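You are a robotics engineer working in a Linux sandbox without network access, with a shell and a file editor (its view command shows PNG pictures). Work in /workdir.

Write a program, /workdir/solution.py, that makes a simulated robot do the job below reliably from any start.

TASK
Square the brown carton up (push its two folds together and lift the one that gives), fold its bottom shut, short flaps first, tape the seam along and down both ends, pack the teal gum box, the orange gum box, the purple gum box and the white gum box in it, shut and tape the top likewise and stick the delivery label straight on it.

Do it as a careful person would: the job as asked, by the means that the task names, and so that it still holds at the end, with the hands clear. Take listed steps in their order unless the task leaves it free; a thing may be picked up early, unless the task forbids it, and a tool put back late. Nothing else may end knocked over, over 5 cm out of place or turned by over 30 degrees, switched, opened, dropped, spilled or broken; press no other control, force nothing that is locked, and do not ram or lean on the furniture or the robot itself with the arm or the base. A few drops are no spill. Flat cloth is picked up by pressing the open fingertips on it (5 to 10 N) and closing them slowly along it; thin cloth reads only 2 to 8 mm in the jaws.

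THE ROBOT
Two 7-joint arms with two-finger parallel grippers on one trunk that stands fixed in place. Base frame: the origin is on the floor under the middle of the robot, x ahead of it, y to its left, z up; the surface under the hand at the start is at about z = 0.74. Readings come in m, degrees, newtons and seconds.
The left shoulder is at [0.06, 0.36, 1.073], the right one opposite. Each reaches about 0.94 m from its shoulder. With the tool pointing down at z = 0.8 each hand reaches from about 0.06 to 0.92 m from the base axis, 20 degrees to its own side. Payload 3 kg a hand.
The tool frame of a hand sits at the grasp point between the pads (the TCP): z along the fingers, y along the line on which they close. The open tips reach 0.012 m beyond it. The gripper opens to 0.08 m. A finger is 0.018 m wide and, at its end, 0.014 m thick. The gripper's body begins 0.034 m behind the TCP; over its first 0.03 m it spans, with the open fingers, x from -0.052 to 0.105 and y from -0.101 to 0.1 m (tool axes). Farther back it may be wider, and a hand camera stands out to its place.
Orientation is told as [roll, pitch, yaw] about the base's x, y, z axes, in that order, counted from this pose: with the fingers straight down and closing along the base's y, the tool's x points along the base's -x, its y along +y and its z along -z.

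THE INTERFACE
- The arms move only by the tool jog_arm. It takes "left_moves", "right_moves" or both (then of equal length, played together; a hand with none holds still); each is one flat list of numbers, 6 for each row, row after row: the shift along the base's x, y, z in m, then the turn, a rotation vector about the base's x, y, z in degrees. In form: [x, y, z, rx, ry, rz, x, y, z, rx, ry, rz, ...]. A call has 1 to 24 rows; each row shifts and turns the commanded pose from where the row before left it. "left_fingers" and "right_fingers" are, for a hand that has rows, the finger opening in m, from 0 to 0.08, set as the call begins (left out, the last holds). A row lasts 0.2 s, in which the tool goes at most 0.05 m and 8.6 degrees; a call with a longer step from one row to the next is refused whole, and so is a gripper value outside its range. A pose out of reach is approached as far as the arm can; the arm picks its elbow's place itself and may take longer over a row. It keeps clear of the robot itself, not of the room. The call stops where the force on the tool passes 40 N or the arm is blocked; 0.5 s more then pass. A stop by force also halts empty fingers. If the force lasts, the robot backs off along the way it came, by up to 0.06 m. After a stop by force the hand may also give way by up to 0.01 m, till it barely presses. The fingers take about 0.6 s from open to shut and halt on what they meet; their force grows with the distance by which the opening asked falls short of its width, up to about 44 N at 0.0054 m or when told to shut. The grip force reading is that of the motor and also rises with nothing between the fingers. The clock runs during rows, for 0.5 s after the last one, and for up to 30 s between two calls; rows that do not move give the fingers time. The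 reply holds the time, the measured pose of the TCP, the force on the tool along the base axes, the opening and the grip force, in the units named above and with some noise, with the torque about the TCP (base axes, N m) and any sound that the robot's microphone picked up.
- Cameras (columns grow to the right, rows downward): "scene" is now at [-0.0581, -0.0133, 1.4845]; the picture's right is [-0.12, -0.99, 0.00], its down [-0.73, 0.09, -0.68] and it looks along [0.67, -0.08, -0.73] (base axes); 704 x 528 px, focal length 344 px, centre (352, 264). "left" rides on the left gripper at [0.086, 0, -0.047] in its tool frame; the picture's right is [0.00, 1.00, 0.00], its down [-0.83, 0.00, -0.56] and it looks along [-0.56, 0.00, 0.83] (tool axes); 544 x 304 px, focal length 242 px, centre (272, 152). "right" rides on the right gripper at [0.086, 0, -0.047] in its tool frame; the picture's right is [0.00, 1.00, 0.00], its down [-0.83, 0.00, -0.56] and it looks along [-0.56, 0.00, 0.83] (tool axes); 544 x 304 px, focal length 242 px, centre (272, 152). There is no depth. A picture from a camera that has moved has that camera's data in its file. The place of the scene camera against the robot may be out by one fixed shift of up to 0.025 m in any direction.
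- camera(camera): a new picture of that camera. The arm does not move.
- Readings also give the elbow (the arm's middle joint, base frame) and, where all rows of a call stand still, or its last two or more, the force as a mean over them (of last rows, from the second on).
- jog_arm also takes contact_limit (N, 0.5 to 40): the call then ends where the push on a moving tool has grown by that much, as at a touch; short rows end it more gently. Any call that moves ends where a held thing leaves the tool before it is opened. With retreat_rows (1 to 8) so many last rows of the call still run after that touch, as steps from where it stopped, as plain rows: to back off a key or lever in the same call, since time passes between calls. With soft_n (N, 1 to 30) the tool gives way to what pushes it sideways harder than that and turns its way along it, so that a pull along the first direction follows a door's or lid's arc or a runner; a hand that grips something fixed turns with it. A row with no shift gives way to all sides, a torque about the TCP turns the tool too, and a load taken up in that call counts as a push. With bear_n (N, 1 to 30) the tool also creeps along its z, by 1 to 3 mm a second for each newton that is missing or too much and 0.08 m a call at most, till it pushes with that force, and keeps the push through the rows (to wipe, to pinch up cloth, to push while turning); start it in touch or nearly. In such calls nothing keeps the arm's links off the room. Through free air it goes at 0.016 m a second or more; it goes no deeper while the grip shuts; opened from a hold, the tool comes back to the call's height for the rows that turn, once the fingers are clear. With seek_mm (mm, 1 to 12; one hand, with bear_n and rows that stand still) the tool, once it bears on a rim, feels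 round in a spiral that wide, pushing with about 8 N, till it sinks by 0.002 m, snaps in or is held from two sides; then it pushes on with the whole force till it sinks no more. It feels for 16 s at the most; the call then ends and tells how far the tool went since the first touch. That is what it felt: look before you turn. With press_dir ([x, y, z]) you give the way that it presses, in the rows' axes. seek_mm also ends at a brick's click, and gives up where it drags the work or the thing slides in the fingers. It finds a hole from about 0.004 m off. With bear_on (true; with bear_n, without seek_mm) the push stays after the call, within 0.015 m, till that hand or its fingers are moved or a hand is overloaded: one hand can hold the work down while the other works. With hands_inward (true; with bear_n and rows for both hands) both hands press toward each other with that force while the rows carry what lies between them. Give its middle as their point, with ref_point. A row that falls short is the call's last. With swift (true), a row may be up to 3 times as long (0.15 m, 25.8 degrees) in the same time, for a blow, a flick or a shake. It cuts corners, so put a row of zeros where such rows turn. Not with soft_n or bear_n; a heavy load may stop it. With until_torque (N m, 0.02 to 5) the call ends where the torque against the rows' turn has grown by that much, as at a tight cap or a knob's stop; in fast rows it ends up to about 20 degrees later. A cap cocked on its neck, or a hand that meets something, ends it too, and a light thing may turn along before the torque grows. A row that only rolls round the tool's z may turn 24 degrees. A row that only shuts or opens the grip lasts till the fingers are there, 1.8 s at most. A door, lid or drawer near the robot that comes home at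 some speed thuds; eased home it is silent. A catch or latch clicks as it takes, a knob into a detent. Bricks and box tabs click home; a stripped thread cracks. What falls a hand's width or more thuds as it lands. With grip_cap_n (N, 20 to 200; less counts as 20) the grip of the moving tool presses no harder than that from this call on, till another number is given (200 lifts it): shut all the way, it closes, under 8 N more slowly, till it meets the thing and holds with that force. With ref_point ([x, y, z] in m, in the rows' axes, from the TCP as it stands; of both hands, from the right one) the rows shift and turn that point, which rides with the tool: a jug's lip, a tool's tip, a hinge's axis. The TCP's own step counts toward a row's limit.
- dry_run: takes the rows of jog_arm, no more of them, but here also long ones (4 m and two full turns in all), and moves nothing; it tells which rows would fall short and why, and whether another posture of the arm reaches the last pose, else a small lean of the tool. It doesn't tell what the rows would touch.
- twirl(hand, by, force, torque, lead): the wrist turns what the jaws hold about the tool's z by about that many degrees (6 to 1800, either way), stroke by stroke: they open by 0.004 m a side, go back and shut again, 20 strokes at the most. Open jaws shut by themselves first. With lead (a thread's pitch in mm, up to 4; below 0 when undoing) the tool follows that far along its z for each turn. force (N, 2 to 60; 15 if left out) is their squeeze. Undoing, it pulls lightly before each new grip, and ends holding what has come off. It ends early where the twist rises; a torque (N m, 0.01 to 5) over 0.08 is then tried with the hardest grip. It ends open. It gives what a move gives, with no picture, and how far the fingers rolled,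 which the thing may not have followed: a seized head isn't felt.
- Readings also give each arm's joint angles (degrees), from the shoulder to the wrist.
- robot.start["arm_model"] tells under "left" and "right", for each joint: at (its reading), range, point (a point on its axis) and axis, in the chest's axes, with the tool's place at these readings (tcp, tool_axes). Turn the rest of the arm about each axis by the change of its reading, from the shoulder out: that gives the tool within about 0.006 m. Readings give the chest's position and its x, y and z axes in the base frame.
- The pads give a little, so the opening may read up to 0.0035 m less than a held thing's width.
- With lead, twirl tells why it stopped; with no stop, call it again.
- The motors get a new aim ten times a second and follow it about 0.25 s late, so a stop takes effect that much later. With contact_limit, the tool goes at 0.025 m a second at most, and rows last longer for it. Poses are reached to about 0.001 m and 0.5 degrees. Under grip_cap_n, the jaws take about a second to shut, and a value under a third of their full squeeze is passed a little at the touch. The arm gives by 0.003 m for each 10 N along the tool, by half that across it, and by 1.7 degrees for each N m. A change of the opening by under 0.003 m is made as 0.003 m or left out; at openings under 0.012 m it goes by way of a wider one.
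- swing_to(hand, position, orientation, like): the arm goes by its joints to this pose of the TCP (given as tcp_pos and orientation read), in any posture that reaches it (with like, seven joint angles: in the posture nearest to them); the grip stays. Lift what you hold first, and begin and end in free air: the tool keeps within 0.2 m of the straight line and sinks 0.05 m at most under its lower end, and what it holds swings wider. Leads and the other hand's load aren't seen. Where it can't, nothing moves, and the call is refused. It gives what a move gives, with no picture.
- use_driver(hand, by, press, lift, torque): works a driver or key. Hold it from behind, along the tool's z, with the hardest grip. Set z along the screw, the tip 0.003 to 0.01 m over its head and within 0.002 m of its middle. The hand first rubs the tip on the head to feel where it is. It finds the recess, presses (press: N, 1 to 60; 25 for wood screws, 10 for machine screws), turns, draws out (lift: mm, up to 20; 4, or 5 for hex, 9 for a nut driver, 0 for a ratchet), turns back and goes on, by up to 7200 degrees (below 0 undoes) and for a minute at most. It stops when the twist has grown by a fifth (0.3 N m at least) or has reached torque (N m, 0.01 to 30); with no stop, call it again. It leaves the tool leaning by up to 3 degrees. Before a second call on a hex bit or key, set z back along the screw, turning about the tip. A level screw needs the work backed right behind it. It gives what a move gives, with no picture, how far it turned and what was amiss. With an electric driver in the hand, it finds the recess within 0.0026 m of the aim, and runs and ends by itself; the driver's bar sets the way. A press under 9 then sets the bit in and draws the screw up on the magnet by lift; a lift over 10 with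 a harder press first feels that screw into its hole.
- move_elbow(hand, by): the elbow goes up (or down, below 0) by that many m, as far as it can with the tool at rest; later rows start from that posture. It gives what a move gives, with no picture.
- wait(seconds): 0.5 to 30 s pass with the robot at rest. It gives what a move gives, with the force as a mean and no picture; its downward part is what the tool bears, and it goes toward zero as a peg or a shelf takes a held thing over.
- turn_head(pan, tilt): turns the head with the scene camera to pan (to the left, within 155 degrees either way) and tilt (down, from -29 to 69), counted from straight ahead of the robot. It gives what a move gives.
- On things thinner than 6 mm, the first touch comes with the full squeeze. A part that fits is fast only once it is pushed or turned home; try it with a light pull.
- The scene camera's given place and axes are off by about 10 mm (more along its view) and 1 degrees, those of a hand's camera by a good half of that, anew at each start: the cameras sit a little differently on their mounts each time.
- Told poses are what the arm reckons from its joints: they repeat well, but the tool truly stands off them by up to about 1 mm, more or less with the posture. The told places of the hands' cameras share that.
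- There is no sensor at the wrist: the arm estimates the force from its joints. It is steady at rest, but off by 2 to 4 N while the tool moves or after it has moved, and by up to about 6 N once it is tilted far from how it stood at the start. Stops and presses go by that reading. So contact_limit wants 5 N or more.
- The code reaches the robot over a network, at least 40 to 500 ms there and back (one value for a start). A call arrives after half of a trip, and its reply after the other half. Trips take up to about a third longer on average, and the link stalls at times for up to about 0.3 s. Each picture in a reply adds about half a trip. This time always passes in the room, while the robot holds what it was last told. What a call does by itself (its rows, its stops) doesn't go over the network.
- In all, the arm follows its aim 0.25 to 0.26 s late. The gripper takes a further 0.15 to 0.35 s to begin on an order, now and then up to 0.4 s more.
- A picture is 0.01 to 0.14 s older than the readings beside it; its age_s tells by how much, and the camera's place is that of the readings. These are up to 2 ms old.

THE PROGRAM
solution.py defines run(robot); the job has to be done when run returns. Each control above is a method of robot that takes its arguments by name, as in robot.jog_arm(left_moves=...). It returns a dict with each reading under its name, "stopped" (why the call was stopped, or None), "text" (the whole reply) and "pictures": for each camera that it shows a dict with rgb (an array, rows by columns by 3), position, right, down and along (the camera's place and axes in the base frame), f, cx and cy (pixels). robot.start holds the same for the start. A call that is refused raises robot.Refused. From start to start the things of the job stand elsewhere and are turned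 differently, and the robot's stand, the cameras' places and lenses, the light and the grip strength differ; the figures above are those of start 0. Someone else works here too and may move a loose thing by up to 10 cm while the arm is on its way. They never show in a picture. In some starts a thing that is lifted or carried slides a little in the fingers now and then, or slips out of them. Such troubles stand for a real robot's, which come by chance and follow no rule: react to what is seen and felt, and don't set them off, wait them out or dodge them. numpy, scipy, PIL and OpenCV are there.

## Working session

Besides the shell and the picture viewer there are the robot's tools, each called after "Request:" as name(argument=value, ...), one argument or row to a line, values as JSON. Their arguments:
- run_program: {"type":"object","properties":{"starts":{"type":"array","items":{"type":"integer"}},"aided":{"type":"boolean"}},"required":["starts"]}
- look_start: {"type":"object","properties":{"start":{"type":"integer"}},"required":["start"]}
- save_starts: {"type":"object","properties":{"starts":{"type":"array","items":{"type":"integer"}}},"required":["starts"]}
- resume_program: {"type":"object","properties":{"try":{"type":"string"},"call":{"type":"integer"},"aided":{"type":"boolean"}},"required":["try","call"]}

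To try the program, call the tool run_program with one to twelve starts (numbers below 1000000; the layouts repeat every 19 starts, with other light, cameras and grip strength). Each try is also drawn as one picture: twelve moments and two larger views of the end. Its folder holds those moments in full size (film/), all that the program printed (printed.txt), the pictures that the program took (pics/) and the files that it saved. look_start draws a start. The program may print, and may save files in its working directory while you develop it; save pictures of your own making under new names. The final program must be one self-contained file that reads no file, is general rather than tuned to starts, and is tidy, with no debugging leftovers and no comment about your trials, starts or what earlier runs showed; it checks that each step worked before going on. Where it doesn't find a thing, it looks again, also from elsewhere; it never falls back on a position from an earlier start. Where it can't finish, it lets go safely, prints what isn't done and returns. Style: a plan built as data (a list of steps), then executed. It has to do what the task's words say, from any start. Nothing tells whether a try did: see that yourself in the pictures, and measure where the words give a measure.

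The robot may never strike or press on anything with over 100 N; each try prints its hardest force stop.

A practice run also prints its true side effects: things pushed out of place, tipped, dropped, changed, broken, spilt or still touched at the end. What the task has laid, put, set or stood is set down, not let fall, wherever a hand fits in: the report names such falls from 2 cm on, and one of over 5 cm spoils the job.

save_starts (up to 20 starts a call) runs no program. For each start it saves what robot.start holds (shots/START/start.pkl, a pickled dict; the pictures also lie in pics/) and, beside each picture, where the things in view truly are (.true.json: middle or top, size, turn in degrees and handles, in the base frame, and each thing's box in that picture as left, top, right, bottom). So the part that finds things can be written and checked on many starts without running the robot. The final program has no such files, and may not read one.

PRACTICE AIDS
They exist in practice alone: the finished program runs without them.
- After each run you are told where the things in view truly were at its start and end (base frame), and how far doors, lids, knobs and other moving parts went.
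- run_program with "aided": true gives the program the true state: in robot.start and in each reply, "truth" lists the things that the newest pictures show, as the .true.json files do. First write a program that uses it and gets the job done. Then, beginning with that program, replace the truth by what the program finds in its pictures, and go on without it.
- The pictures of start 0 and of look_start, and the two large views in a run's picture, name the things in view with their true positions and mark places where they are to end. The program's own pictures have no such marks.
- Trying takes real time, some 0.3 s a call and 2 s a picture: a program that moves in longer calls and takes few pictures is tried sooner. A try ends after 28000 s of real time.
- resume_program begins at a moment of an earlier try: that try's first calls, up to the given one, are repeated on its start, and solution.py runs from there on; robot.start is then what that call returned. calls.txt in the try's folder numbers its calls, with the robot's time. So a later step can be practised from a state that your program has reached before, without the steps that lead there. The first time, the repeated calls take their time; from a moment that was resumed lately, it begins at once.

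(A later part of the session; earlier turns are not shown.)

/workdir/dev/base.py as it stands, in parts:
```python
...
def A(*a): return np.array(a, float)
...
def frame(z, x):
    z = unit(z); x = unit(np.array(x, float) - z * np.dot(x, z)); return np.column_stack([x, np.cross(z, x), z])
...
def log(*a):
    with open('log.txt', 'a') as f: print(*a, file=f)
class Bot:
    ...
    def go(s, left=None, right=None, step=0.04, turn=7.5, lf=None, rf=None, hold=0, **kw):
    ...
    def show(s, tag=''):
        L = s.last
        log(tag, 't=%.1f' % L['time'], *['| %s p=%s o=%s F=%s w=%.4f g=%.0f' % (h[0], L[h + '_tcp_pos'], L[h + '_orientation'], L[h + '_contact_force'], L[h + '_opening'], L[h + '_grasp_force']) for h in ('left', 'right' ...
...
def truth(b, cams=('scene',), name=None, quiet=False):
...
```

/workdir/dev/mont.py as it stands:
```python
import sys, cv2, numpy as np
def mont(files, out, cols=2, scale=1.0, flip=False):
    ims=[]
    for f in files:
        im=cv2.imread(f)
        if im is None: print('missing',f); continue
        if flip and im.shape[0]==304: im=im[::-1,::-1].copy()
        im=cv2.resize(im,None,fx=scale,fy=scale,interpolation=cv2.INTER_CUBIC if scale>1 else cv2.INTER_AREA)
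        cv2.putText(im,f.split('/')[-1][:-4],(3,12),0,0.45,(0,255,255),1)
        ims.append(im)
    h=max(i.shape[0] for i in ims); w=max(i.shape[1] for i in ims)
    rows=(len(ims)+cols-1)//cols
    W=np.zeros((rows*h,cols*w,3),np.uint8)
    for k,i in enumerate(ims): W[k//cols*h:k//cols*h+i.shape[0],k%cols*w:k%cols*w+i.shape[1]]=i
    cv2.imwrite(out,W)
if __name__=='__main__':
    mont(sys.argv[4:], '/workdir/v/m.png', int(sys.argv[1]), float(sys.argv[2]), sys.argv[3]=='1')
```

```bash
/workdir/dev/L; cd /workdir/runs; cd $(ls -d * | tail -1); python3 ../../dev/mont.py 3 1.0 1 h0.png h1.png h2.png
```

```text
005_start7 12:31:18
STOPPED stopped in row 2 (right hand): the force on the tool passed its limit at 40 N (the readings are from after the
camup 0 h=0.0123 down in tool [-0.0017 -0.0017  1.    ] [-0.6, 0.8, 1.2] [-0.02, -0.12, 0.03] [17.8, 23.0, 1.1, 150.6, -3.9, 6.3, 112.9] True
STOPPED stopped in row 2 (right hand): the force on the tool passed its limit at 40 N (the readings are from after the
camup 15 h=0.0144 down in tool [-0.2588  0.0034  0.9659] [-2.3, 0.5, 1.0] [0.06, -0.22, 0.02] [15.8, 23.5, 7.5, 145.8, 64.4, 12.1, 49.1] True
camup 30 h=0.0152 down in tool [-0.4955 -0.0015  0.8686] [1.1, 0.4, 2.7] [0.15, 0.18, 0.07] [20.8, 23.5, -3.9, 143.8, 84.7, 29.8, 26.0] True
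STOPPED stopped in row 1 (right hand): the force on the tool passed its limit at 40 N (the readings are from after the
camup 40 h=0.0151 down in tool [-0.6455  0.0013  0.7638] [0.8, 1.1, 1.2] [0.13, 0.12, 0.12] [18.0, 24.9, -7.0, 143.2, 87.9, 42.2, 18.7] True
camup 50 h=0.0148 down in tool [-0.7672  0.0034  0.6414] [-0.1, 0.7, 1.5] [0.12, 0.03, 0.15] [14.5, 27.8, -8.5, 141.8, 88.7, 53.5, 14.0] True
camup 60 h=0.0221 down in tool [-0.8634 -0.0018  0.5045] [-0.7, -2.1, 4.4] [0.14, 0.13, 0.14] [11.9, 30.3, -10.7, 140.8, 88.2, 64.9, 10.5] True
camup 70 h=0.0334 down in tool [-0.9403  0.      0.3404] [0.2, -1.8, 2.9] [0.11, 0.02, 0.09] [8.8, 33.6, -12.1, 138.8, 86.8, 77.1, 8.3] True
camup 80 h=0.0433 down in tool [-0.9845 -0.      0.1754] [0.5, -3.8, 2.5] [0.25, 0.18, 0.17] [5.9, 37.6, -12.4, 136.4, 85.8, 87.9, 6.2] True
camdown -10 h=0.0138 down in tool [ 0.1702 -0.0052  0.9854] [-0.9, 0.5, 1.9] [0.06, -0.27, -0.02] [16.1, 23.5, 7.8, 147.7, 48.1, 8.0, -114.4] True
STOPPED stopped in row 1 (right hand): the force on the tool passed its limit at 40 N (the readings are from after the
camdown -20 h=0.0147 down in tool [0.3404 0.0033 0.9403] [-0.7, 1.6, 1.5] [-0.01, -0.07, 0.0] [23.0, 23.2, -1.0, 144.5, 77.3, 19.2, -143.2] True
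STOPPED stopped in row 2 (right hand): the force on the tool passed its limit at 40 N (the readings are from after the
camdown -30 h=0.0152 down in tool [ 0.5015 -0.003   0.8651] [0.0, 0.1, 1.2] [0.15, -0.02, 0.03] [23.7, 23.6, -7.0, 143.7, 85.2, 31.5, -154.0] True
camdown -45 h=0.0326 down in tool [0.7046 0.0025 0.7096] [0.0, -0.4, 2.4] [0.27, 0.02, -0.02] [22.0, 23.3, -13.2, 144.0, 87.8, 49.1, -161.6] True
camdown -60 h=0.0599 down in tool [ 0.8652 -0.0018  0.5015] [0.4, -0.7, 1.6] [0.39, -0.05, 0.28] [16.5, 23.7, -15.6, 143.9, 86.1, 66.3, -165.3] True
side 10 h=0.0147 down in tool [ 0.0035 -0.1736  0.9848] [-0.9, -0.7, 2.3] [0.2, 0.0, 0.05] [7.5, 23.7, 15.0, 149.4, 39.7, 5.1, -18.3] True
side 20 h=0.0165 down in tool [-0.0017 -0.342   0.9397] [-1.2, -0.4, 1.9] [0.15, -0.26, 0.06] [13.6, 23.0, 7.8, 145.1, 73.0, 16.4, -50.6] True
side 30 h=0.0180 down in tool [ 0.0017 -0.497   0.8678] [-0.7, -0.2, 2.6] [0.11, -0.15, 0.05] [15.1, 22.9, 1.7, 144.0, 83.0, 27.9, -63.2] True
side 45 h=0.0419 down in tool [-0.0017 -0.7083  0.7059] [-0.4, 0.4, 1.6] [0.35, -0.01, 0.18] [12.2, 21.0, -3.9, 144.9, 84.8, 46.1, -69.9] True
STOPPED stopped in row 2 (right hand): the force on the tool passed its limit at 40 N (the readings are from after the
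side 60 h=0.0658 down in tool [ 0.0035 -0.8669  0.4985] [1.0, -1.2, 0.5] [0.51, 0.03, 0.11] [7.7, 22.0, -7.1, 144.2, 84.1, 63.3, -74.6] True
```

View /workdir/v/m.png

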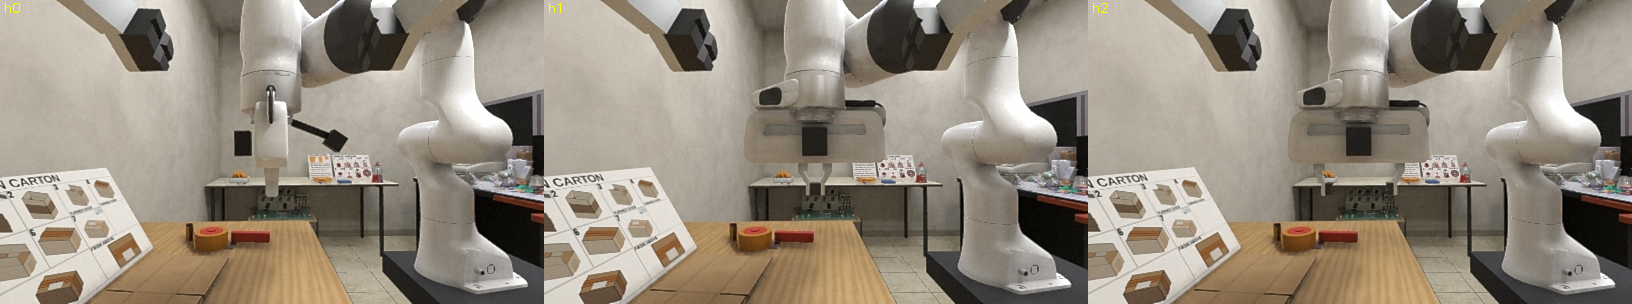

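```bash
cd /workdir/runs/005_start7; cat > ../../dev/geo.py <<'EOF'
import numpy as np, cv2, pickle
def proj(P, X):
    d = np.asarray(X, float) - np.array(P['position'])
    z = d @ np.array(P['along'])
    return np.stack([P['cx'] + P['f'] * (d @ np.array(P['right'])) / z, P['cy'] + P['f'] * (d @ np.array(P['down'])) / z], -1)
def ortho(P, o, ex, ey, xr, yr, res):
    xs = np.arange(xr[0], xr[1], res); ys = np.arange(yr[1], yr[0], -res)
    X = np.array(o) + xs[None, :, None] * np.array(ex) + ys[:, None, None] * np.array(ey)
    uv = proj(P, X).astype(np.float32)
    return cv2.remap(np.ascontiguousarray(P['rgb'][..., ::-1]), uv[..., 0] - 0.5, uv[..., 1] - 0.5, cv2.INTER_CUBIC)
def grid(im, xr, yr, res, step=0.02):
    for x in np.arange(np.ceil(xr[0] / step) * step, xr[1], step):
        c = int(round((x - xr[0]) / res)); im[::3, min(c, im.shape[1] - 1)] = (0, 255, 255); cv2.putText(im, '%d' % round(x * 1000), (c + 1, 10), 0, 0.35, (0, 0, 255))
    for y in np.arange(np.ceil(yr[0] / step) * step, yr[1], step):
        r = int(round((yr[1] - y) / res)); im[min(r, im.shape[0] - 1), ::3] = (0, 255, 255); cv2.putText(im, '%d' % round(y * 1000), (1, r - 1), 0, 0.35, (0, 0, 255))
    return im
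EOF
python3 - <<'EOF'
import sys; sys.path.insert(0,'/workdir/dev')
from geo import *
ims=[]
for n in ('h0','h1','h2'):
    P=pickle.load(open(n+'.pkl','rb'))[0]
    xr=(-0.12,0.12); yr=(-0.02,0.22)
    ims.append(grid(ortho(P,(0.5,-0.1,1.0),(-1,0,0),(0,0,1),xr,yr,0.0005),xr,yr,0.0005))
cv2.imwrite('/workdir/v/m.png',np.hstack(ims))
EOF
```

```text
(no output)
```

View /workdir/v/m.png

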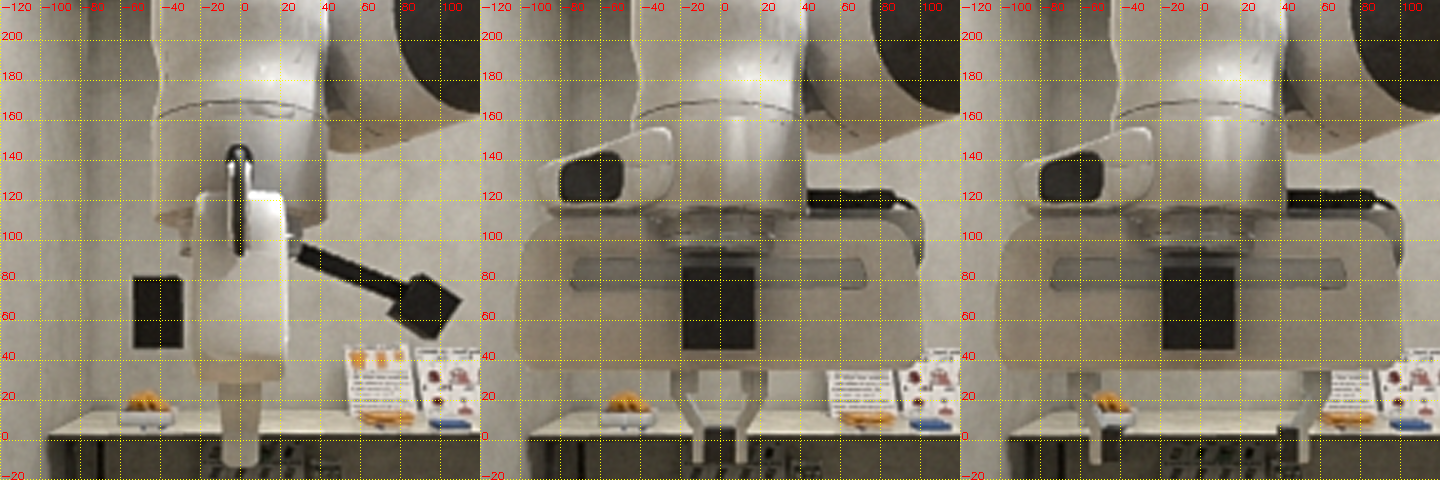

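```bash
cd /workdir/dev && cat > e5.py <<'EOF'
def run(robot):
    b = Bot(robot)
    T = {t['name']: t for t in robot.start['truth']}
    c = A(*T['brown carton']['centre']); c[2] = 0.74; yaw = np.radians(T['brown carton']['yaw'])
    ex = A(np.cos(yaw), np.sin(yaw), 0); ey = np.cross(Z, ex)
    t = np.radians(15); tl = np.radians(30)
    RL = frame(-Z*np.cos(tl) + ex*np.sin(tl), -ex); RR = frame(-Z*np.cos(t) - ex*np.sin(t), ex)
    def L(x, z): return (c + ex*x + Z*z - RL @ A(-0.009, 0, 0.012), RL)
    def Rr(x, z): return (c + ex*x + Z*z - RR @ A(-0.009, 0, 0.012), RR)
    b.go(left=L(-0.115, 0.15), right=Rr(0.24, 0.15), lf=0.05, rf=0.05)
    b.go(left=L(-0.115, 0.0085), right=Rr(0.24, 0.005)); b.show()
    b.go(left=L(-0.097, 0.0085), right=Rr(0.222, 0.005), step=0.005); b.show()
    b.go(left=L(-0.094, 0.0085), right=Rr(0.213, 0.005), step=0.003); b.show()
    for th in (10, 20, 30, 40, 50, 60, 70, 80):
        a = np.radians(th)
        b.go(right=Rr(0.089 + 0.125*np.cos(a), 0.125*np.sin(a) + 0.005), step=0.008, hold=3); b.show('th=%d' % th)
        truth(b, ('scene',), 'c%d' % th)
    b.go(right=[Rr(0.095+0.125*np.cos(a), 0.125*np.sin(a) + 0.005) for a in np.radians([70,60,50,40])] + [Rr(0.24,0.09), Rr(0.24,0.2)], step=0.015); b.show()
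    T = truth(b, ('scene',), 'd')
    RV = frame(-Z - ex, -ey); g = 0.03
    def V(th, press=0.0, out=0.0):
        a = np.radians(th); zB = 0.007 + 0.125*np.sin(a); d = g*0.7071
        low = c + ex*(0.097 + (zB - d - 0.003)/np.tan(a)) + Z*(zB - d)
        mid = low + (Z - ex)*d/2
        return (mid - RV[:,2]*(0.012 + out) - press*(ex*np.cos(a) + Z*np.sin(a)), RV)
    b.go(right=V(45, out=0.06), rf=g); b.show()
    b.go(right=V(45), step=0.01); b.show()
    for th in (55, 65, 75, 83):
        b.go(right=V(th, 0.003), step=0.008, hold=3); b.show('V%d' % th)
        truth(b, ('scene',), 'v%d' % th)
    b.go(right=V(83, 0.008), step=0.003, hold=3); b.show()
    b.go(left=L(-0.2, 0.02), step=0.02); b.show()
    truth(b, ('scene','left'), 'w')
    for th in (90, 100, 110, 120, 130):
        b.go(right=V(th, 0.008), step=0.008, hold=3); b.show('V%d' % th)
        truth(b, ('scene',), 'v%d' % th)
    b.go(right=[V(120), V(105), V(90), V(90, out=0.08)], step=0.01); b.show()
    truth(b, ('scene','right'), 'e')
EOF
cat base.py e5.py > ../solution.py
sed -i "s/log(tag, 't=%.1f' % L\['time'\], .*/log(tag, 't=%.0f' % L['time'], *['| %s %s e=%s F=%s w=%.0f' % (h[0], np.round(np.array(L[h + '_tcp_pos']) * 1000).astype(int).tolist(), np.round((np.array(L[h + '_tcp_pos']) - s.cmd[h][0]) * 1000).astype(int).tolist(), np.round(L[h + '_contact_force']).astype(int).tolist(), L[h + '_opening'] * 1000) for h in ('left', 'right')])/" base.py; cat base.py e5.py > ../solution.py; python3 -m py_compile ../solution.py
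```

```text
(no output)
```

Request:
run_program(
  starts=[12],
  aided=true,
)

```text
start 12: the program ran to its end; ended at 60 s after 49 calls; force stops 2, the hardest at 44 N; side effects: none; picture: runs/006_start12/film.png
truly, at the start (base frame, m): brown carton middle [0.502, -0.188, 0.742], turned -103.0 degrees; teal gum box middle [0.551, 0.181, 0.758], turned -148.0 degrees; brown carton inside top [0.462, -0.178, 0.806], turned -103.0 degrees; orange gum box middle [0.712, -0.143, 0.758], turned 179.0 degrees; purple gum box middle [0.425, 0.114, 0.758], turned -144.0 degrees; white gum box middle [0.624, 0.057, 0.758], turned -74.0 degrees; delivery label middle [0.799, 0.067, 0.815], turned -87.0 degrees; brown carton front top flap middle [0.58, -0.206, 0.742], turned to 0.0 degrees (shut 90.0, open 0.0); brown carton left top flap middle [0.584, -0.174, 0.748], turned to 0.0 degrees (shut 90.0, open 0.0); brown carton back top flap middle [0.552, -0.328, 0.75], turned to 0.0 degrees (shut 90.0, open 0.0); brown carton left wall middle [0.51, -0.156, 0.748], turned to 2.0 degrees (shut 90.0, open 0.0); brown carton back wall middle [0.474, -0.309, 0.75], turned to 178.0 degrees (shut 90.0, open 0.0); brown carton left bottom flap middle [0.436, -0.139, 0.748], turned to 0.0 degrees (shut 90.0, open 0.0); brown carton front bottom flap middle [0.425, -0.17, 0.742], turned to 0.0 degrees (shut 90.0, open 0.0); brown carton back bottom flap middle [0.396, -0.291, 0.75], turned to 0.0 degrees (shut 90.0, open 0.0); white lead middle [0.591, 0.28, 0.743]
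truly, at the end (base frame, m): brown carton middle [0.512, -0.162, 0.742], turned -103.0 degrees; teal gum box middle [0.552, 0.183, 0.758], turned -147.0 degrees; brown carton inside top [0.471, -0.153, 0.806], turned -103.0 degrees; orange gum box middle [0.712, -0.143, 0.758], turned 179.0 degrees; purple gum box middle [0.425, 0.114, 0.758], turned -144.0 degrees; white gum box middle [0.628, 0.066, 0.758], turned -79.0 degrees; delivery label middle [0.799, 0.067, 0.815], turned -87.0 degrees; brown carton left wall middle [0.519, -0.131, 0.748], turned to 2.0 degrees (shut 90.0, open 0.0); brown carton back wall middle [0.483, -0.284, 0.75], turned to 178.0 degrees (shut 90.0, open 0.0); brown carton left top flap middle [0.593, -0.148, 0.748], turned to 0.0 degrees (shut 90.0, open 0.0); brown carton left bottom flap middle [0.445, -0.113, 0.748], turned to 0.0 degrees (shut 90.0, open 0.0); brown carton right bottom flap middle [0.401, -0.298, 0.744], turned to -0.1 degrees (shut 90.0, open 0.0); brown carton back bottom flap middle [0.405, -0.265, 0.75], turned to 0.2 degrees (shut 90.0, open 0.0); brown carton back top flap middle [0.561, -0.302, 0.75], turned to 0.2 degrees (shut 90.0, open 0.0); brown carton front top flap middle [0.59, -0.181, 0.742], turned to 0.0 degrees (shut 90.0, open 0.0); brown carton front bottom flap middle [0.434, -0.144, 0.742], turned to 0.0 degrees (shut 90.0, open 0.0)
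truly, parts that move: brown carton front top flap turns from 90 (shut) to 0 (open) degrees: 0 at the start, 0 to 0 on the way, 0 at the end; brown carton left top flap turns from 90 (shut) to 0 (open) degrees: 0 at the start, 0 to 0 on the way, 0 at the end; brown carton back top flap turns from 90 (shut) to 0 (open) degrees: 0 at the start, 0 to 0.2 on the way, 0.2 at the end; brown carton left wall turns from 90 (shut) to 0 (open) degrees: 2 at the start, 2 to 2.1 on the way, 2 at the end; brown carton back wall turns from 90 (shut) to 0 (open) degrees: 178 at the start, 178 to 178 on the way, 178 at the end; brown carton left bottom flap turns from 90 (shut) to 0 (open) degrees: 0 at the start, 0 to 0 on the way, 0 at the end; brown carton front bottom flap turns from 90 (shut) to 0 (open) degrees: 0 at the start, 0 to 0 on the way, 0 at the end; brown carton back bottom flap turns from 90 (shut) to 0 (open) degrees: 0 at the start, 0 to 0.2 on the way, 0.2 at the end
```

```bash
/workdir/dev/L | sed -E 's/ (bbf|btf|fbf|ftf|lbf|ltf|rbf|rtf)=-?0\.[0-9]//g; s/ i\[.*None//; s/, /,/g'
```

```text
006_start12 12:34:27
STOPPED stopped in row 4 (right hand): the force on the tool passed its limit at 40 N (the readings are from after the
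 t=5 | l [530,-63,756] e=[0,0,0] F=[-1,0,0] w=50 | r [444,-433,754] e=[0,0,0] F=[-2,-2,0] w=50
 t=7 | l [527,-80,755] e=[0,0,1] F=[0,5,5] w=50 | r [450,-416,755] e=[0,0,1] F=[-2,-1,0] w=50
 t=8 | l [527,-81,755] e=[1,2,1] F=[1,5,4] w=50 | r [451,-409,755] e=[0,-2,1] F=[-2,-6,-1] w=50
th=10 t=10 | l [527,-81,755] e=[1,2,1] F=[1,6,4] w=50 | r [452,-408,776] e=[0,-1,0] F=[-3,-5,-2] w=50
   T c10 C[0.503,-0.183,0.748] yaw -103.0 tilt 4 bw=178.0 lw=2.0
th=20 t=12 | l [528,-80,756] e=[2,3,1] F=[1,8,5] w=50 | r [452,-404,798] e=[-1,-3,1] F=[-4,-10,-1] w=50
   T c20 C[0.504,-0.181,0.755] yaw -103.0 tilt 8 bw=178.0 lw=2.0
th=30 t=14 | l [529,-78,756] e=[3,4,2] F=[2,11,4] w=50 | r [454,-396,818] e=[-1,-5,1] F=[-5,-15,1] w=50
   T c30 C[0.506,-0.176,0.761] yaw -103.0 tilt 11 bw=178.0 lw=2.0
th=40 t=16 | l [531,-76,758] e=[5,7,3] F=[4,17,7] w=50 | r [457,-386,836] e=[-1,-7,2] F=[-6,-21,4] w=50
   T c40 C[0.508,-0.17,0.766] yaw -103.0 tilt 15 bw=178.0 lw=2.0
th=50 t=18 | l [533,-72,759] e=[7,10,5] F=[4,23,12] w=50 | r [461,-374,854] e=[0,-10,4] F=[-8,-31,8] w=50
   T c50 C[0.511,-0.162,0.771] yaw -103.0 tilt 18 bw=178.0 lw=2.1
STOPPED stopped in row 3 (right hand): the force on the tool passed its limit at 44 N (the readings are from after the
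th=60 t=19 | l [534,-72,762] e=[8,11,7] F=[0,-1,5] w=50 | r [463,-369,859] e=[0,0,0] F=[-1,-1,1] w=50
   T c60 C[0.512,-0.162,0.742] yaw -103.0 tilt 0 bw=178.0 lw=2.0
th=70 t=22 | l [534,-72,761] e=[8,11,7] F=[-2,0,6] w=50 | r [469,-328,873] e=[-1,0,1] F=[-1,-1,-2] w=50
   T c70 C[0.512,-0.162,0.742] yaw -103.0 tilt 0 bw=178.0 lw=2.0
th=80 t=24 | l [534,-72,761] e=[8,11,7] F=[-2,0,6] w=50 | r [474,-308,878] e=[0,0,0] F=[-2,-2,-2] w=50
   T c80 C[0.512,-0.162,0.742] yaw -103.0 tilt 0 bw=178.0 lw=2.0
 t=28 | l [534,-72,761] e=[8,11,7] F=[-1,1,5] w=50 | r [446,-434,950] e=[0,-1,1] F=[-2,-1,-2] w=50
   T d C[0.512,-0.162,0.742] yaw -103.0 tilt 0 bw=178.0 lw=2.0
 t=32 | l [535,-72,761] e=[8,11,7] F=[-2,1,6] w=50 | r [455,-393,875] e=[0,-2,0] F=[-2,-1,0] w=30
 t=34 | l [535,-72,761] e=[8,11,7] F=[-1,0,6] w=50 | r [464,-351,833] e=[0,-1,-1] F=[0,-1,0] w=30
V55 t=36 | l [535,-71,761] e=[8,12,7] F=[-1,0,6] w=50 | r [467,-338,844] e=[-1,-1,0] F=[0,0,-1] w=30
   T v55 C[0.512,-0.162,0.742] yaw -103.0 tilt 0 bw=178.0 lw=2.0
V65 t=38 | l [535,-71,761] e=[8,12,7] F=[-1,0,6] w=50 | r [470,-324,855] e=[0,-1,-1] F=[0,0,0] w=30
   T v65 C[0.512,-0.162,0.742] yaw -103.0 tilt 0 bw=178.0 lw=2.0
V75 t=40 | l [535,-71,761] e=[8,12,7] F=[-1,0,6] w=50 | r [474,-308,862] e=[-1,-1,-1] F=[-1,-1,0] w=30
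   T v75 C[0.512,-0.162,0.742] yaw -103.0 tilt 0 bw=178.0 lw=2.0
V83 t=42 | l [535,-71,761] e=[8,12,7] F=[-1,0,6] w=50 | r [478,-294,865] e=[0,-1,-1] F=[-1,-1,0] w=30
   T v83 C[0.512,-0.162,0.742] yaw -103.0 tilt 0 bw=178.0 lw=2.0
 t=43 | l [535,-71,761] e=[8,12,7] F=[-1,0,6] w=50 | r [478,-293,860] e=[0,-1,-1] F=[0,-1,1] w=30
 t=45 | l [559,33,772] e=[9,12,6] F=[0,-2,0] w=50 | r [478,-293,860] e=[0,-1,-1] F=[0,-1,1] w=30
   T w C[0.512,-0.162,0.742] yaw -103.0 tilt 0 bw=178.0 lw=2.0
V90 t=47 | l [559,33,772] e=[9,12,6] F=[0,-1,0] w=50 | r [481,-282,862] e=[0,-1,0] F=[-1,-1,-1] w=30
   T v90 C[0.512,-0.162,0.742] yaw -103.0 tilt 0 bw=178.0 lw=2.0
V100 t=49 | l [559,33,772] e=[9,12,6] F=[0,-1,0] w=50 | r [484,-264,859] e=[0,-1,-1] F=[-1,-1,1] w=30
   T v100 C[0.512,-0.162,0.742] yaw -103.0 tilt 0 bw=178.0 lw=2.0
V110 t=51 | l [559,33,772] e=[9,12,6] F=[0,0,0] w=50 | r [488,-249,853] e=[0,-1,-1] F=[-1,-2,0] w=30
   T v110 C[0.512,-0.162,0.742] yaw -103.0 tilt 0 bw=178.0 lw=2.0
V120 t=53 | l [559,33,772] e=[9,12,6] F=[0,0,0] w=50 | r [492,-234,845] e=[0,-1,-1] F=[-1,-1,2] w=30
   T v120 C[0.512,-0.162,0.742] yaw -103.0 tilt 0 bw=178.0 lw=2.0
V130 t=55 | l [559,33,772] e=[9,12,6] F=[0,0,0] w=50 | r [494,-222,833] e=[0,-1,-2] F=[-1,-1,1] w=30
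   T v130 C[0.512,-0.162,0.742] yaw -103.0 tilt 0 bw=178.0 lw=2.0
 t=59 | l [559,33,772] e=[9,12,6] F=[0,0,-1] w=50 | r [467,-337,926] e=[-1,-2,-1] F=[0,1,-1] w=30
   T e C[0.512,-0.162,0.742] yaw -103.0 tilt 0 bw=178.0 lw=2.0
```

```bash
cd /workdir/dev && cat > e6.py <<'EOF'
def run(robot):
    b = Bot(robot)
    T = {t['name']: t for t in robot.start['truth']}
    c = A(*T['brown carton']['centre']); c[2] = 0.74; yaw = np.radians(T['brown carton']['yaw'])
    ex = A(np.cos(yaw), np.sin(yaw), 0); ey = np.cross(Z, ex)
    def L(x, z, t):
        t = np.radians(t); R = frame(-Z*np.cos(t) + ex*np.sin(t), -ex); return (c + ex*x + Z*z - R @ A(-0.009, 0, 0.012), R)
    def Rr(x, z, t):
        t = np.radians(t); R = frame(-Z*np.cos(t) - ex*np.sin(t), ex); return (c + ex*x + Z*z - R @ A(-0.009, 0, 0.012), R)
    b.go(left=L(-0.11, 0.15, 0), right=Rr(0.235, 0.15, 0), lf=0.05, rf=0.05)
    b.go(left=L(-0.11, 0.02, 0), right=Rr(0.235, 0.02, 0))
    for tl, tr, zl, zr in ((0,0,0.001,0.001), (0,0,0.003,0.003), (5,-5,0.002,0.001), (-5,-5,0.001,0.001), (10,10,0.004,0.004), (10,10,0.004,0.008), (15,15,0.006,0.006), (10,0,0.004,0.001), (0,10,0.001,0.007)):
        b.go(left=L(-0.105, zl, tl), right=Rr(0.23, zr, tr), step=0.005)
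        b.go(left=L(-0.088, zl, tl), right=Rr(0.216, zr, tr), step=0.004)
        out = []
        for dx, dz in ((0, 0.012), (0.006, 0.012), (0.009, 0.03)):
            b.go(left=L(-0.088+dx*2/3, zl, tl), right=Rr(0.216-dx/3, zr+dz, tr), step=0.005, hold=2)
            F = np.array(b.last['right_contact_force']) @ ex
            T = truth(b, ('right',), quiet=True)
            w = T.get('brown carton back wall', {}).get('now', 0)
            out.append('F=%.0f th=%.1f tilt=%s' % (F, 180 - w, T.get('brown carton', {}).get('tilt')))
        log((tl, tr, zl, zr), out)
        b.go(left=L(-0.088, zl, tl), right=Rr(0.218, zr, tr), step=0.008)
        b.go(left=L(-0.105, zl+0.003, tl), right=Rr(0.23, zr+0.003, tr), step=0.008)
EOF
cat base.py e6.py > ../solution.py
```

```text
(no output)
```

Request:
run_program(
  starts=[12],
  aided=true,
)

```text
start 12: the program ran to its end; ended at 100 s after 92 calls; force stops 0; side effects: none; picture: runs/007_start12/film.png
truly, at the start (base frame, m): brown carton middle [0.502, -0.188, 0.742], turned -103.0 degrees; teal gum box middle [0.551, 0.181, 0.758], turned -148.0 degrees; brown carton inside top [0.462, -0.178, 0.806], turned -103.0 degrees; orange gum box middle [0.712, -0.143, 0.758], turned 179.0 degrees; purple gum box middle [0.425, 0.114, 0.758], turned -144.0 degrees; white gum box middle [0.624, 0.057, 0.758], turned -74.0 degrees; delivery label middle [0.799, 0.067, 0.815], turned -87.0 degrees; brown carton front top flap middle [0.58, -0.206, 0.742], turned to 0.0 degrees (shut 90.0, open 0.0); brown carton left top flap middle [0.584, -0.174, 0.748], turned to 0.0 degrees (shut 90.0, open 0.0); brown carton back top flap middle [0.552, -0.328, 0.75], turned to 0.0 degrees (shut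 90.0, open 0.0); brown carton left wall middle [0.51, -0.156, 0.748], turned to 2.0 degrees (shut 90.0, open 0.0); brown carton back wall middle [0.474, -0.309, 0.75], turned to 178.0 degrees (shut 90.0, open 0.0); brown carton left bottom flap middle [0.436, -0.139, 0.748], turned to 0.0 degrees (shut 90.0, open 0.0); brown carton front bottom flap middle [0.425, -0.17, 0.742], turned to 0.0 degrees (shut 90.0, open 0.0); brown carton back bottom flap middle [0.396, -0.291, 0.75], turned to 0.0 degrees (shut 90.0, open 0.0); white lead middle [0.591, 0.28, 0.743]
truly, at the end (base frame, m): brown carton middle [0.5, -0.191, 0.742], turned -103.0 degrees; teal gum box middle [0.551, 0.181, 0.758], turned -148.0 degrees; brown carton inside top [0.459, -0.182, 0.806], turned -103.0 degrees; orange gum box middle [0.712, -0.143, 0.758], turned 179.0 degrees; purple gum box middle [0.425, 0.114, 0.758], turned -144.0 degrees; white gum box middle [0.624, 0.057, 0.758], turned -74.0 degrees; delivery label middle [0.799, 0.067, 0.815], turned -87.0 degrees; brown carton right wall middle [0.464, -0.345, 0.747], turned to 4.5 degrees (shut 90.0, open 0.0); brown carton left wall middle [0.507, -0.159, 0.751], turned to 4.5 degrees (shut 90.0, open 0.0); brown carton right top flap middle [0.538, -0.362, 0.747], turned to -0.0 degrees (shut 90.0, open 0.0); brown carton right bottom flap middle [0.39, -0.327, 0.747], turned to -0.0 degrees (shut 90.0, open 0.0); brown carton left bottom flap middle [0.433, -0.142, 0.751], turned to 0.0 degrees (shut 90.0, open 0.0); brown carton left top flap middle [0.581, -0.176, 0.751], turned to 0.0 degrees (shut 90.0, open 0.0); brown carton back wall middle [0.471, -0.312, 0.755], turned to 175.5 degrees (shut 90.0, open 0.0); brown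 carton back top flap middle [0.549, -0.331, 0.755], turned to 0.0 degrees (shut 90.0, open 0.0); brown carton back bottom flap middle [0.393, -0.294, 0.755], turned to 0.0 degrees (shut 90.0, open 0.0)
truly, parts that move: brown carton front top flap turns from 90 (shut) to 0 (open) degrees: 0 at the start, 0 to 0 on the way, 0 at the end; brown carton left top flap turns from 90 (shut) to 0 (open) degrees: 0 at the start, 0 to 0 on the way, 0 at the end; brown carton back top flap turns from 90 (shut) to 0 (open) degrees: 0 at the start, 0 to 0 on the way, 0 at the end; brown carton left wall turns from 90 (shut) to 0 (open) degrees: 2 at the start, 2 to 18.5 on the way, 4.5 at the end; brown carton back wall turns from 90 (shut) to 0 (open) degrees: 178 at the start, 161.5 to 178 on the way, 175.5 at the end; brown carton left bottom flap turns from 90 (shut) to 0 (open) degrees: 0 at the start, 0 to 0 on the way, 0 at the end; brown carton front bottom flap turns from 90 (shut) to 0 (open) degrees: 0 at the start, 0 to 0.1 on the way, 0.1 at the end; brown carton back bottom flap turns from 90 (shut) to 0 (open) degrees: 0 at the start, 0 to 0 on the way, 0 at the end
```

```bash
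/workdir/dev/L
```

```text
007_start12 12:38:11
(0, 0, 0.001, 0.001) ['F=12 th=2.0 tilt=2', 'F=19 th=2.0 tilt=2', 'F=21 th=2.0 tilt=6']
(0, 0, 0.003, 0.003) ['F=13 th=2.0 tilt=2', 'F=19 th=2.0 tilt=2', 'F=19 th=2.0 tilt=6']
(5, -5, 0.002, 0.001) ['F=12 th=2.0 tilt=2', 'F=18 th=7.1 tilt=0', 'F=19 th=16.0 tilt=0']
(-5, -5, 0.001, 0.001) ['F=11 th=7.0 tilt=0', 'F=18 th=7.6 tilt=0', 'F=17 th=15.9 tilt=0']
(10, 10, 0.004, 0.004) ['F=10 th=6.1 tilt=1', 'F=15 th=8.3 tilt=0', 'F=14 th=16.8 tilt=0']
(10, 10, 0.004, 0.008) ['F=10 th=8.4 tilt=0', 'F=16 th=8.4 tilt=0', 'F=15 th=17.2 tilt=0']
(15, 15, 0.006, 0.006) ['F=9 th=8.8 tilt=0', 'F=15 th=9.2 tilt=0', 'F=14 th=17.7 tilt=0']
(10, 0, 0.004, 0.001) ['F=8 th=9.3 tilt=0', 'F=16 th=9.5 tilt=0', 'F=14 th=18.1 tilt=0']
(0, 10, 0.001, 0.007) ['F=8 th=9.7 tilt=0', 'F=13 th=10.0 tilt=0', 'F=12 th=18.5 tilt=0']
```

```bash
cd /workdir/dev && python3 - <<'EOF'
s=open('e5.py').read()
s=s.replace("t = np.radians(15); tl = np.radians(30)","t = np.radians(12); tl = np.radians(10)").replace("0.0085","0.004").replace("Rr(0.24, 0.005)","Rr(0.24, 0.008)").replace("Rr(0.222, 0.005)","Rr(0.222, 0.008)").replace("Rr(0.213, 0.005)","Rr(0.215, 0.008)").replace("L(-0.094,","L(-0.090,")
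s=s.replace("(10, 20, 30, 40, 50, 60, 70, 80)","(10, 20, 40, 60, 70)").replace("0.089 + 0.125*np.cos(a), 0.125*np.sin(a) + 0.005","0.091 + 0.125*np.cos(a), 0.125*np.sin(a) + 0.004")
s=s.replace("    b.go(right=[Rr(0.095+","    robot.wait(seconds=30); b.go(right=(None,None)); b.show('waited')\n    b.go(right=[Rr(0.095+").replace("[70,60,50,40]","[60,50,40]")
s=s.replace("b.go(left=L(-0.115, 0.004), right=Rr(0.24, 0.008))","b.go(left=L(-0.115, 0.02), right=Rr(0.24, 0.02)); b.go(left=L(-0.115, 0.004), right=Rr(0.24, 0.008), step=0.005)")
s=s.replace("    for th in (55, 65, 75, 83):","    for th in (55, 65, 75):").replace("V(83, 0.008)","V(78, 0.008)").replace("L(-0.2, 0.02)","L(-0.2, 0.06)")
open('e5.py','w').write(s)
EOF
cat base.py e5.py > ../solution.py
cat > L <<'EOF'
#!/bin/bash
cd /workdir/runs; d=$(ls -d * | sort -n | tail -1); echo $d $(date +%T); cat $d/log.txt | sed -E 's/ (bbf|btf|fbf|ftf|lbf|ltf|rbf|rtf)=-?0\.[0-9]//g; s/ i\[[^N]*None//; s/, /,/g'
EOF
```

```text
(no output)
```

Request:
run_program(
  starts=[12],
  aided=true,
)

```text
start 12: the program ran to its end; ended at 85 s after 44 calls; force stops 0; side effects: none; picture: runs/008_start12/film.png
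truly, at the start (base frame, m): brown carton middle [0.502, -0.188, 0.742], turned -103.0 degrees; teal gum box middle [0.551, 0.181, 0.758], turned -148.0 degrees; brown carton inside top [0.462, -0.178, 0.806], turned -103.0 degrees; orange gum box middle [0.712, -0.143, 0.758], turned 179.0 degrees; purple gum box middle [0.425, 0.114, 0.758], turned -144.0 degrees; white gum box middle [0.624, 0.057, 0.758], turned -74.0 degrees; delivery label middle [0.799, 0.067, 0.815], turned -87.0 degrees; brown carton front top flap middle [0.58, -0.206, 0.742], turned to 0.0 degrees (shut 90.0, open 0.0); brown carton left top flap middle [0.584, -0.174, 0.748], turned to 0.0 degrees (shut 90.0, open 0.0); brown carton back top flap middle [0.552, -0.328, 0.75], turned to 0.0 degrees (shut 90.0, open 0.0); brown carton left wall middle [0.51, -0.156, 0.748], turned to 2.0 degrees (shut 90.0, open 0.0); brown carton back wall middle [0.474, -0.309, 0.75], turned to 178.0 degrees (shut 90.0, open 0.0); brown carton left bottom flap middle [0.436, -0.139, 0.748], turned to 0.0 degrees (shut 90.0, open 0.0); brown carton front bottom flap middle [0.425, -0.17, 0.742], turned to 0.0 degrees (shut 90.0, open 0.0); brown carton back bottom flap middle [0.396, -0.291, 0.75], turned to 0.0 degrees (shut 90.0, open 0.0); white lead middle [0.591, 0.28, 0.743]
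truly, at the end (base frame, m): brown carton middle [0.501, -0.192, 0.742], turned -103.0 degrees; teal gum box middle [0.551, 0.181, 0.758], turned -148.0 degrees; brown carton inside top [0.46, -0.183, 0.806], turned -103.0 degrees; orange gum box middle [0.712, -0.143, 0.758], turned 179.0 degrees; purple gum box middle [0.425, 0.114, 0.758], turned -144.0 degrees; white gum box middle [0.624, 0.057, 0.758], turned -74.0 degrees; delivery label middle [0.799, 0.067, 0.815], turned -87.0 degrees; brown carton back wall middle [0.475, -0.304, 0.794], turned to 157.1 degrees (shut 90.0, open 0.0); brown carton back bottom flap middle [0.397, -0.287, 0.794], turned to 0.0 degrees (shut 90.0, open 0.0); brown carton back top flap middle [0.553, -0.322, 0.794], turned to 0.0 degrees (shut 90.0, open 0.0); brown carton right wall middle [0.467, -0.342, 0.766], turned to 22.9 degrees (shut 90.0, open 0.0); brown carton right bottom flap middle [0.392, -0.325, 0.766], turned to -0.0 degrees (shut 90.0, open 0.0); brown carton right top flap middle [0.541, -0.359, 0.766], turned to -0.0 degrees (shut 90.0, open 0.0); brown carton left wall middle [0.51, -0.155, 0.77], turned to 22.9 degrees (shut 90.0, open 0.0); brown carton left bottom flap middle [0.435, -0.138, 0.77], turned to 0.0 degrees (shut 90.0, open 0.0); brown carton left top flap middle [0.584, -0.172, 0.77], turned to 0.0 degrees (shut 90.0, open 0.0)
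truly, parts that move: brown carton front top flap turns from 90 (shut) to 0 (open) degrees: 0 at the start, 0 to 0.1 on the way, 0.1 at the end; brown carton left top flap turns from 90 (shut) to 0 (open) degrees: 0 at the start, 0 to 0 on the way, 0 at the end; brown carton back top flap turns from 90 (shut) to 0 (open) degrees: 0 at the start, 0 to 0 on the way, 0 at the end; brown carton left wall turns from 90 (shut) to 0 (open) degrees: 2 at the start, 2 to 74.9 on the way, 22.9 at the end; brown carton back wall turns from 90 (shut) to 0 (open) degrees: 178 at the start, 105.2 to 178 on the way, 157.1 at the end; brown carton left bottom flap turns from 90 (shut) to 0 (open) degrees: 0 at the start, 0 to 0 on the way, 0 at the end; brown carton front bottom flap turns from 90 (shut) to 0 (open) degrees: 0 at the start, 0 to 0.1 on the way, 0.1 at the end; brown carton back bottom flap turns from 90 (shut) to 0 (open) degrees: 0 at the start, 0 to 0 on the way, 0 at the end
```

```bash
/workdir/dev/L
```

```text
008_start12 12:40:42
 t=6 | l [530,-65,755] e=[0,0,1] F=[-1,0,0] w=50 | r [446,-432,758] e=[1,1,0] F=[-2,0,1] w=50
 t=8 | l [526,-83,754] e=[0,0,0] F=[1,0,0] w=50 | r [450,-415,758] e=[0,0,0] F=[-1,-2,-1] w=50
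 t=9 | l [527,-85,755] e=[2,4,0] F=[2,11,0] w=50 | r [450,-412,758] e=[-1,-4,0] F=[-3,-12,-1] w=50
th=10 t=11 | l [527,-85,755] e=[2,5,0] F=[3,12,1] w=50 | r [451,-411,775] e=[-1,-3,0] F=[-4,-11,-1] w=50
   T c10 C[0.503,-0.187,0.747] yaw -103.0 tilt 3 bw=178.0 lw=2.1
th=20 t=13 | l [527,-83,755] e=[3,6,0] F=[2,15,2] w=50 | r [452,-408,797] e=[-1,-5,0] F=[-5,-18,0] w=50
   T c20 C[0.504,-0.185,0.754] yaw -103.0 tilt 7 bw=177.9 lw=2.1
th=40 t=15 | l [527,-85,754] e=[2,5,0] F=[2,11,1] w=50 | r [458,-384,836] e=[0,-3,2] F=[-3,-10,4] w=50
   T c40 C[0.503,-0.189,0.742] yaw -103.0 tilt 0 bw=138.7 lw=41.3
th=60 t=18 | l [526,-86,754] e=[2,3,0] F=[2,10,0] w=50 | r [465,-351,864] e=[0,-2,2] F=[-2,-9,3] w=50
   T c60 C[0.502,-0.191,0.742] yaw -103.0 tilt 0 bw=118.0 lw=62.0
th=70 t=20 | l [529,-82,757] e=[5,7,3] F=[3,18,5] w=50 | r [469,-334,874] e=[0,-5,2] F=[-4,-17,5] w=50
   T c70 C[0.502,-0.197,0.742] yaw -104.0 tilt 0 bw=106.5 lw=73.6
waited t=52 | l [529,-83,757] e=[4,7,3] F=[3,16,5] w=50 | r [469,-334,874] e=[0,-4,3] F=[-4,-16,7] w=50
 t=56 | l [525,-90,755] e=[0,0,0] F=[0,1,0] w=50 | r [445,-432,950] e=[0,1,0] F=[-1,0,0] w=50
   T d C[0.501,-0.195,0.742] yaw -103.0 tilt 0 bw=144.0 lw=36.0
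 t=59 | l [524,-90,755] e=[0,0,0] F=[-1,0,0] w=50 | r [454,-391,876] e=[-1,0,0] F=[0,0,0] w=30
 t=61 | l [524,-90,755] e=[0,0,1] F=[-1,0,0] w=50 | r [464,-350,833] e=[0,0,0] F=[-1,0,0] w=30
V55 t=63 | l [525,-90,755] e=[0,0,0] F=[-1,0,0] w=50 | r [467,-337,845] e=[-1,0,0] F=[-1,-1,-1] w=30
   T v55 C[0.501,-0.194,0.742] yaw -103.0 tilt 0 bw=153.6 lw=26.4
V65 t=65 | l [525,-90,755] e=[0,0,0] F=[-1,0,0] w=50 | r [470,-323,855] e=[-1,0,-1] F=[-1,-1,0] w=30
   T v65 C[0.501,-0.194,0.742] yaw -103.0 tilt 0 bw=153.6 lw=26.4
V75 t=67 | l [525,-90,755] e=[0,0,0] F=[-1,0,0] w=50 | r [474,-306,862] e=[-1,0,0] F=[0,0,0] w=30
   T v75 C[0.501,-0.194,0.742] yaw -103.0 tilt 0 bw=153.6 lw=26.4
 t=69 | l [525,-90,755] e=[0,0,0] F=[-1,0,0] w=50 | r [476,-301,859] e=[0,0,0] F=[0,-1,1] w=30
 t=71 | l [549,18,811] e=[0,0,1] F=[0,-1,-2] w=50 | r [476,-300,859] e=[0,0,0] F=[0,-1,1] w=30
   T w C[0.501,-0.194,0.742] yaw -103.0 tilt 0 bw=153.6 lw=26.4
V90 t=73 | l [549,17,811] e=[0,0,1] F=[0,-1,-2] w=50 | r [480,-280,862] e=[0,0,0] F=[0,-2,0] w=30
   T v90 C[0.501,-0.194,0.742] yaw -103.0 tilt 0 bw=153.6 lw=26.4
V100 t=75 | l [549,17,811] e=[0,0,1] F=[1,-1,-1] w=50 | r [484,-264,860] e=[0,0,0] F=[-1,-2,0] w=30
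   T v100 C[0.501,-0.194,0.742] yaw -103.0 tilt 0 bw=153.6 lw=26.4
V110 t=77 | l [549,17,811] e=[0,0,1] F=[1,-1,0] w=50 | r [488,-247,854] e=[-1,0,-1] F=[-1,0,0] w=30
   T v110 C[0.501,-0.194,0.742] yaw -103.0 tilt 0 bw=153.6 lw=26.4
V120 t=79 | l [549,17,811] e=[0,0,1] F=[1,-1,0] w=50 | r [490,-233,846] e=[-1,0,0] F=[0,-1,0] w=30
   T v120 C[0.501,-0.194,0.742] yaw -103.0 tilt 0 bw=153.6 lw=26.4
V130 t=81 | l [549,17,811] e=[0,0,1] F=[0,0,-1] w=50 | r [494,-221,834] e=[-1,0,0] F=[-2,0,1] w=30
   T v130 C[0.501,-0.192,0.742] yaw -103.0 tilt 0 bw=159.0 lw=21.0
 t=85 | l [549,17,811] e=[0,0,0] F=[0,0,-1] w=50 | r [467,-335,926] e=[-1,0,0] F=[-1,1,-2] w=30
   T e C[0.501,-0.192,0.742] yaw -103.0 tilt 0 bw=157.1 lw=22.9 rw=22.9
```

```bash
cd /workdir/dev && python3 - <<'EOF'
s=open('e6.py').read()
s=s[:s.index("    for tl, tr")]+'''    for (tl, zl), (tr, zr) in [(l, r) for l in ((15,0.006), (6,0.002), (-6,0.001)) for r in ((15,0.005), (15,0.008), (15,0.011), (-10,0.001))]:
        b.go(left=L(-0.105, zl, tl), right=Rr(0.23, zr, tr), step=0.005)
        b.go(left=L(-0.090, zl, tl), right=Rr(0.216, zr, tr), step=0.004)
        out = []
        for dx in (0.001, 0.005, 0.009, 0.013, 0.017, 0.021):
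            b.go(left=L(-0.090+dx/2, zl, tl), right=Rr(0.216-dx/2, zr+0.02, tr), step=0.005, hold=2)
            F = np.array(b.last['right_contact_force']) @ ex
            T = truth(b, ('right',), quiet=True)
            w = 180 - T.get('brown carton back wall', {}).get('now', 0)
            out.append('%.0fN:%.1f' % (F, w))
            if w > 4: break
        log((tl, zl, tr, zr), *out)
        b.go(left=L(-0.088, zl, tl), right=Rr(0.216, zr, tr), step=0.008)
        b.go(left=L(-0.105, zl+0.003, tl), right=Rr(0.23, zr+0.003, tr), step=0.008)
        b.go(right=[Rr(0.23, 0.04, 0), Rr(0.15, 0.04, 0), Rr(0.15, 0.025, 0)])
        b.go(right=Rr(0.15, 0.010, 0), step=0.005)
        b.go(right=[Rr(0.15, 0.04, 0), Rr(0.235, 0.04, 0), Rr(0.235, 0.02, 0)])
'''
open('e6.py','w').write(s)
EOF
cat base.py e6.py > ../solution.py
```

```text
(no output)
```

Request:
run_program(
  starts=[12],
  aided=true,
)

```text
start 12: the program ran to its end; ended at 232 s after 224 calls; force stops 3, the hardest at 40 N; side effects: none; picture: runs/009_start12/film.png
truly, at the start (base frame, m): brown carton middle [0.502, -0.188, 0.742], turned -103.0 degrees; teal gum box middle [0.551, 0.181, 0.758], turned -148.0 degrees; brown carton inside top [0.462, -0.178, 0.806], turned -103.0 degrees; orange gum box middle [0.712, -0.143, 0.758], turned 179.0 degrees; purple gum box middle [0.425, 0.114, 0.758], turned -144.0 degrees; white gum box middle [0.624, 0.057, 0.758], turned -74.0 degrees; delivery label middle [0.799, 0.067, 0.815], turned -87.0 degrees; brown carton front top flap middle [0.58, -0.206, 0.742], turned to 0.0 degrees (shut 90.0, open 0.0); brown carton left top flap middle [0.584, -0.174, 0.748], turned to 0.0 degrees (shut 90.0, open 0.0);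 brown carton back top flap middle [0.552, -0.328, 0.75], turned to 0.0 degrees (shut 90.0, open 0.0); brown carton left wall middle [0.51, -0.156, 0.748], turned to 2.0 degrees (shut 90.0, open 0.0); brown carton back wall middle [0.474, -0.309, 0.75], turned to 178.0 degrees (shut 90.0, open 0.0); brown carton left bottom flap middle [0.436, -0.139, 0.748], turned to 0.0 degrees (shut 90.0, open 0.0); brown carton front bottom flap middle [0.425, -0.17, 0.742], turned to 0.0 degrees (shut 90.0, open 0.0); brown carton back bottom flap middle [0.396, -0.291, 0.75], turned to 0.0 degrees (shut 90.0, open 0.0); white lead middle [0.591, 0.28, 0.743]
truly, at the end (base frame, m): brown carton middle [0.513, -0.233, 0.742], turned -107.0 degrees; teal gum box middle [0.551, 0.181, 0.758], turned -148.0 degrees; brown carton inside top [0.472, -0.221, 0.806], turned -107.0 degrees; orange gum box middle [0.712, -0.143, 0.758], turned 179.0 degrees; purple gum box middle [0.425, 0.114, 0.758], turned -144.0 degrees; white gum box middle [0.624, 0.057, 0.758], turned -74.0 degrees; delivery label middle [0.799, 0.067, 0.815], turned -87.0 degrees; brown carton right wall middle [0.467, -0.384, 0.744], turned to 2.0 degrees (shut 90.0, open 0.0); brown carton back wall middle [0.476, -0.353, 0.75], turned to 178.0 degrees (shut 90.0, open 0.0); brown carton right bottom flap middle [0.394, -0.362, 0.744], turned to 0.2 degrees (shut 90.0, open 0.0); brown carton right top flap middle [0.54, -0.406, 0.744], turned to 0.2 degrees (shut 90.0, open 0.0); brown carton back bottom flap middle [0.4, -0.329, 0.75], turned to 0.0 degrees (shut 90.0, open 0.0); brown carton back top flap middle [0.553, -0.376, 0.75], turned to 0.0 degrees (shut 90.0, open 0.0); brown carton left wall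 middle [0.522, -0.202, 0.748], turned to 2.0 degrees (shut 90.0, open 0.0); brown carton left bottom flap middle [0.449, -0.18, 0.748], turned to 0.0 degrees (shut 90.0, open 0.0); brown carton left top flap middle [0.595, -0.224, 0.748], turned to 0.0 degrees (shut 90.0, open 0.0)
truly, parts that move: brown carton front top flap turns from 90 (shut) to 0 (open) degrees: 0 at the start, 0 to 0 on the way, 0 at the end; brown carton left top flap turns from 90 (shut) to 0 (open) degrees: 0 at the start, 0 to 0 on the way, 0 at the end; brown carton back top flap turns from 90 (shut) to 0 (open) degrees: 0 at the start, 0 to 0 on the way, 0 at the end; brown carton left wall turns from 90 (shut) to 0 (open) degrees: 2 at the start, 2 to 12.6 on the way, 2 at the end; brown carton back wall turns from 90 (shut) to 0 (open) degrees: 178 at the start, 167.4 to 178 on the way, 178 at the end; brown carton left bottom flap turns from 90 (shut) to 0 (open) degrees: 0 at the start, 0 to 0 on the way, 0 at the end; brown carton front bottom flap turns from 90 (shut) to 0 (open) degrees: 0 at the start, 0 to 0.2 on the way, 0.2 at the end; brown carton back bottom flap turns from 90 (shut) to 0 (open) degrees: 0 at the start, 0 to 0 on the way, 0 at the end
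```

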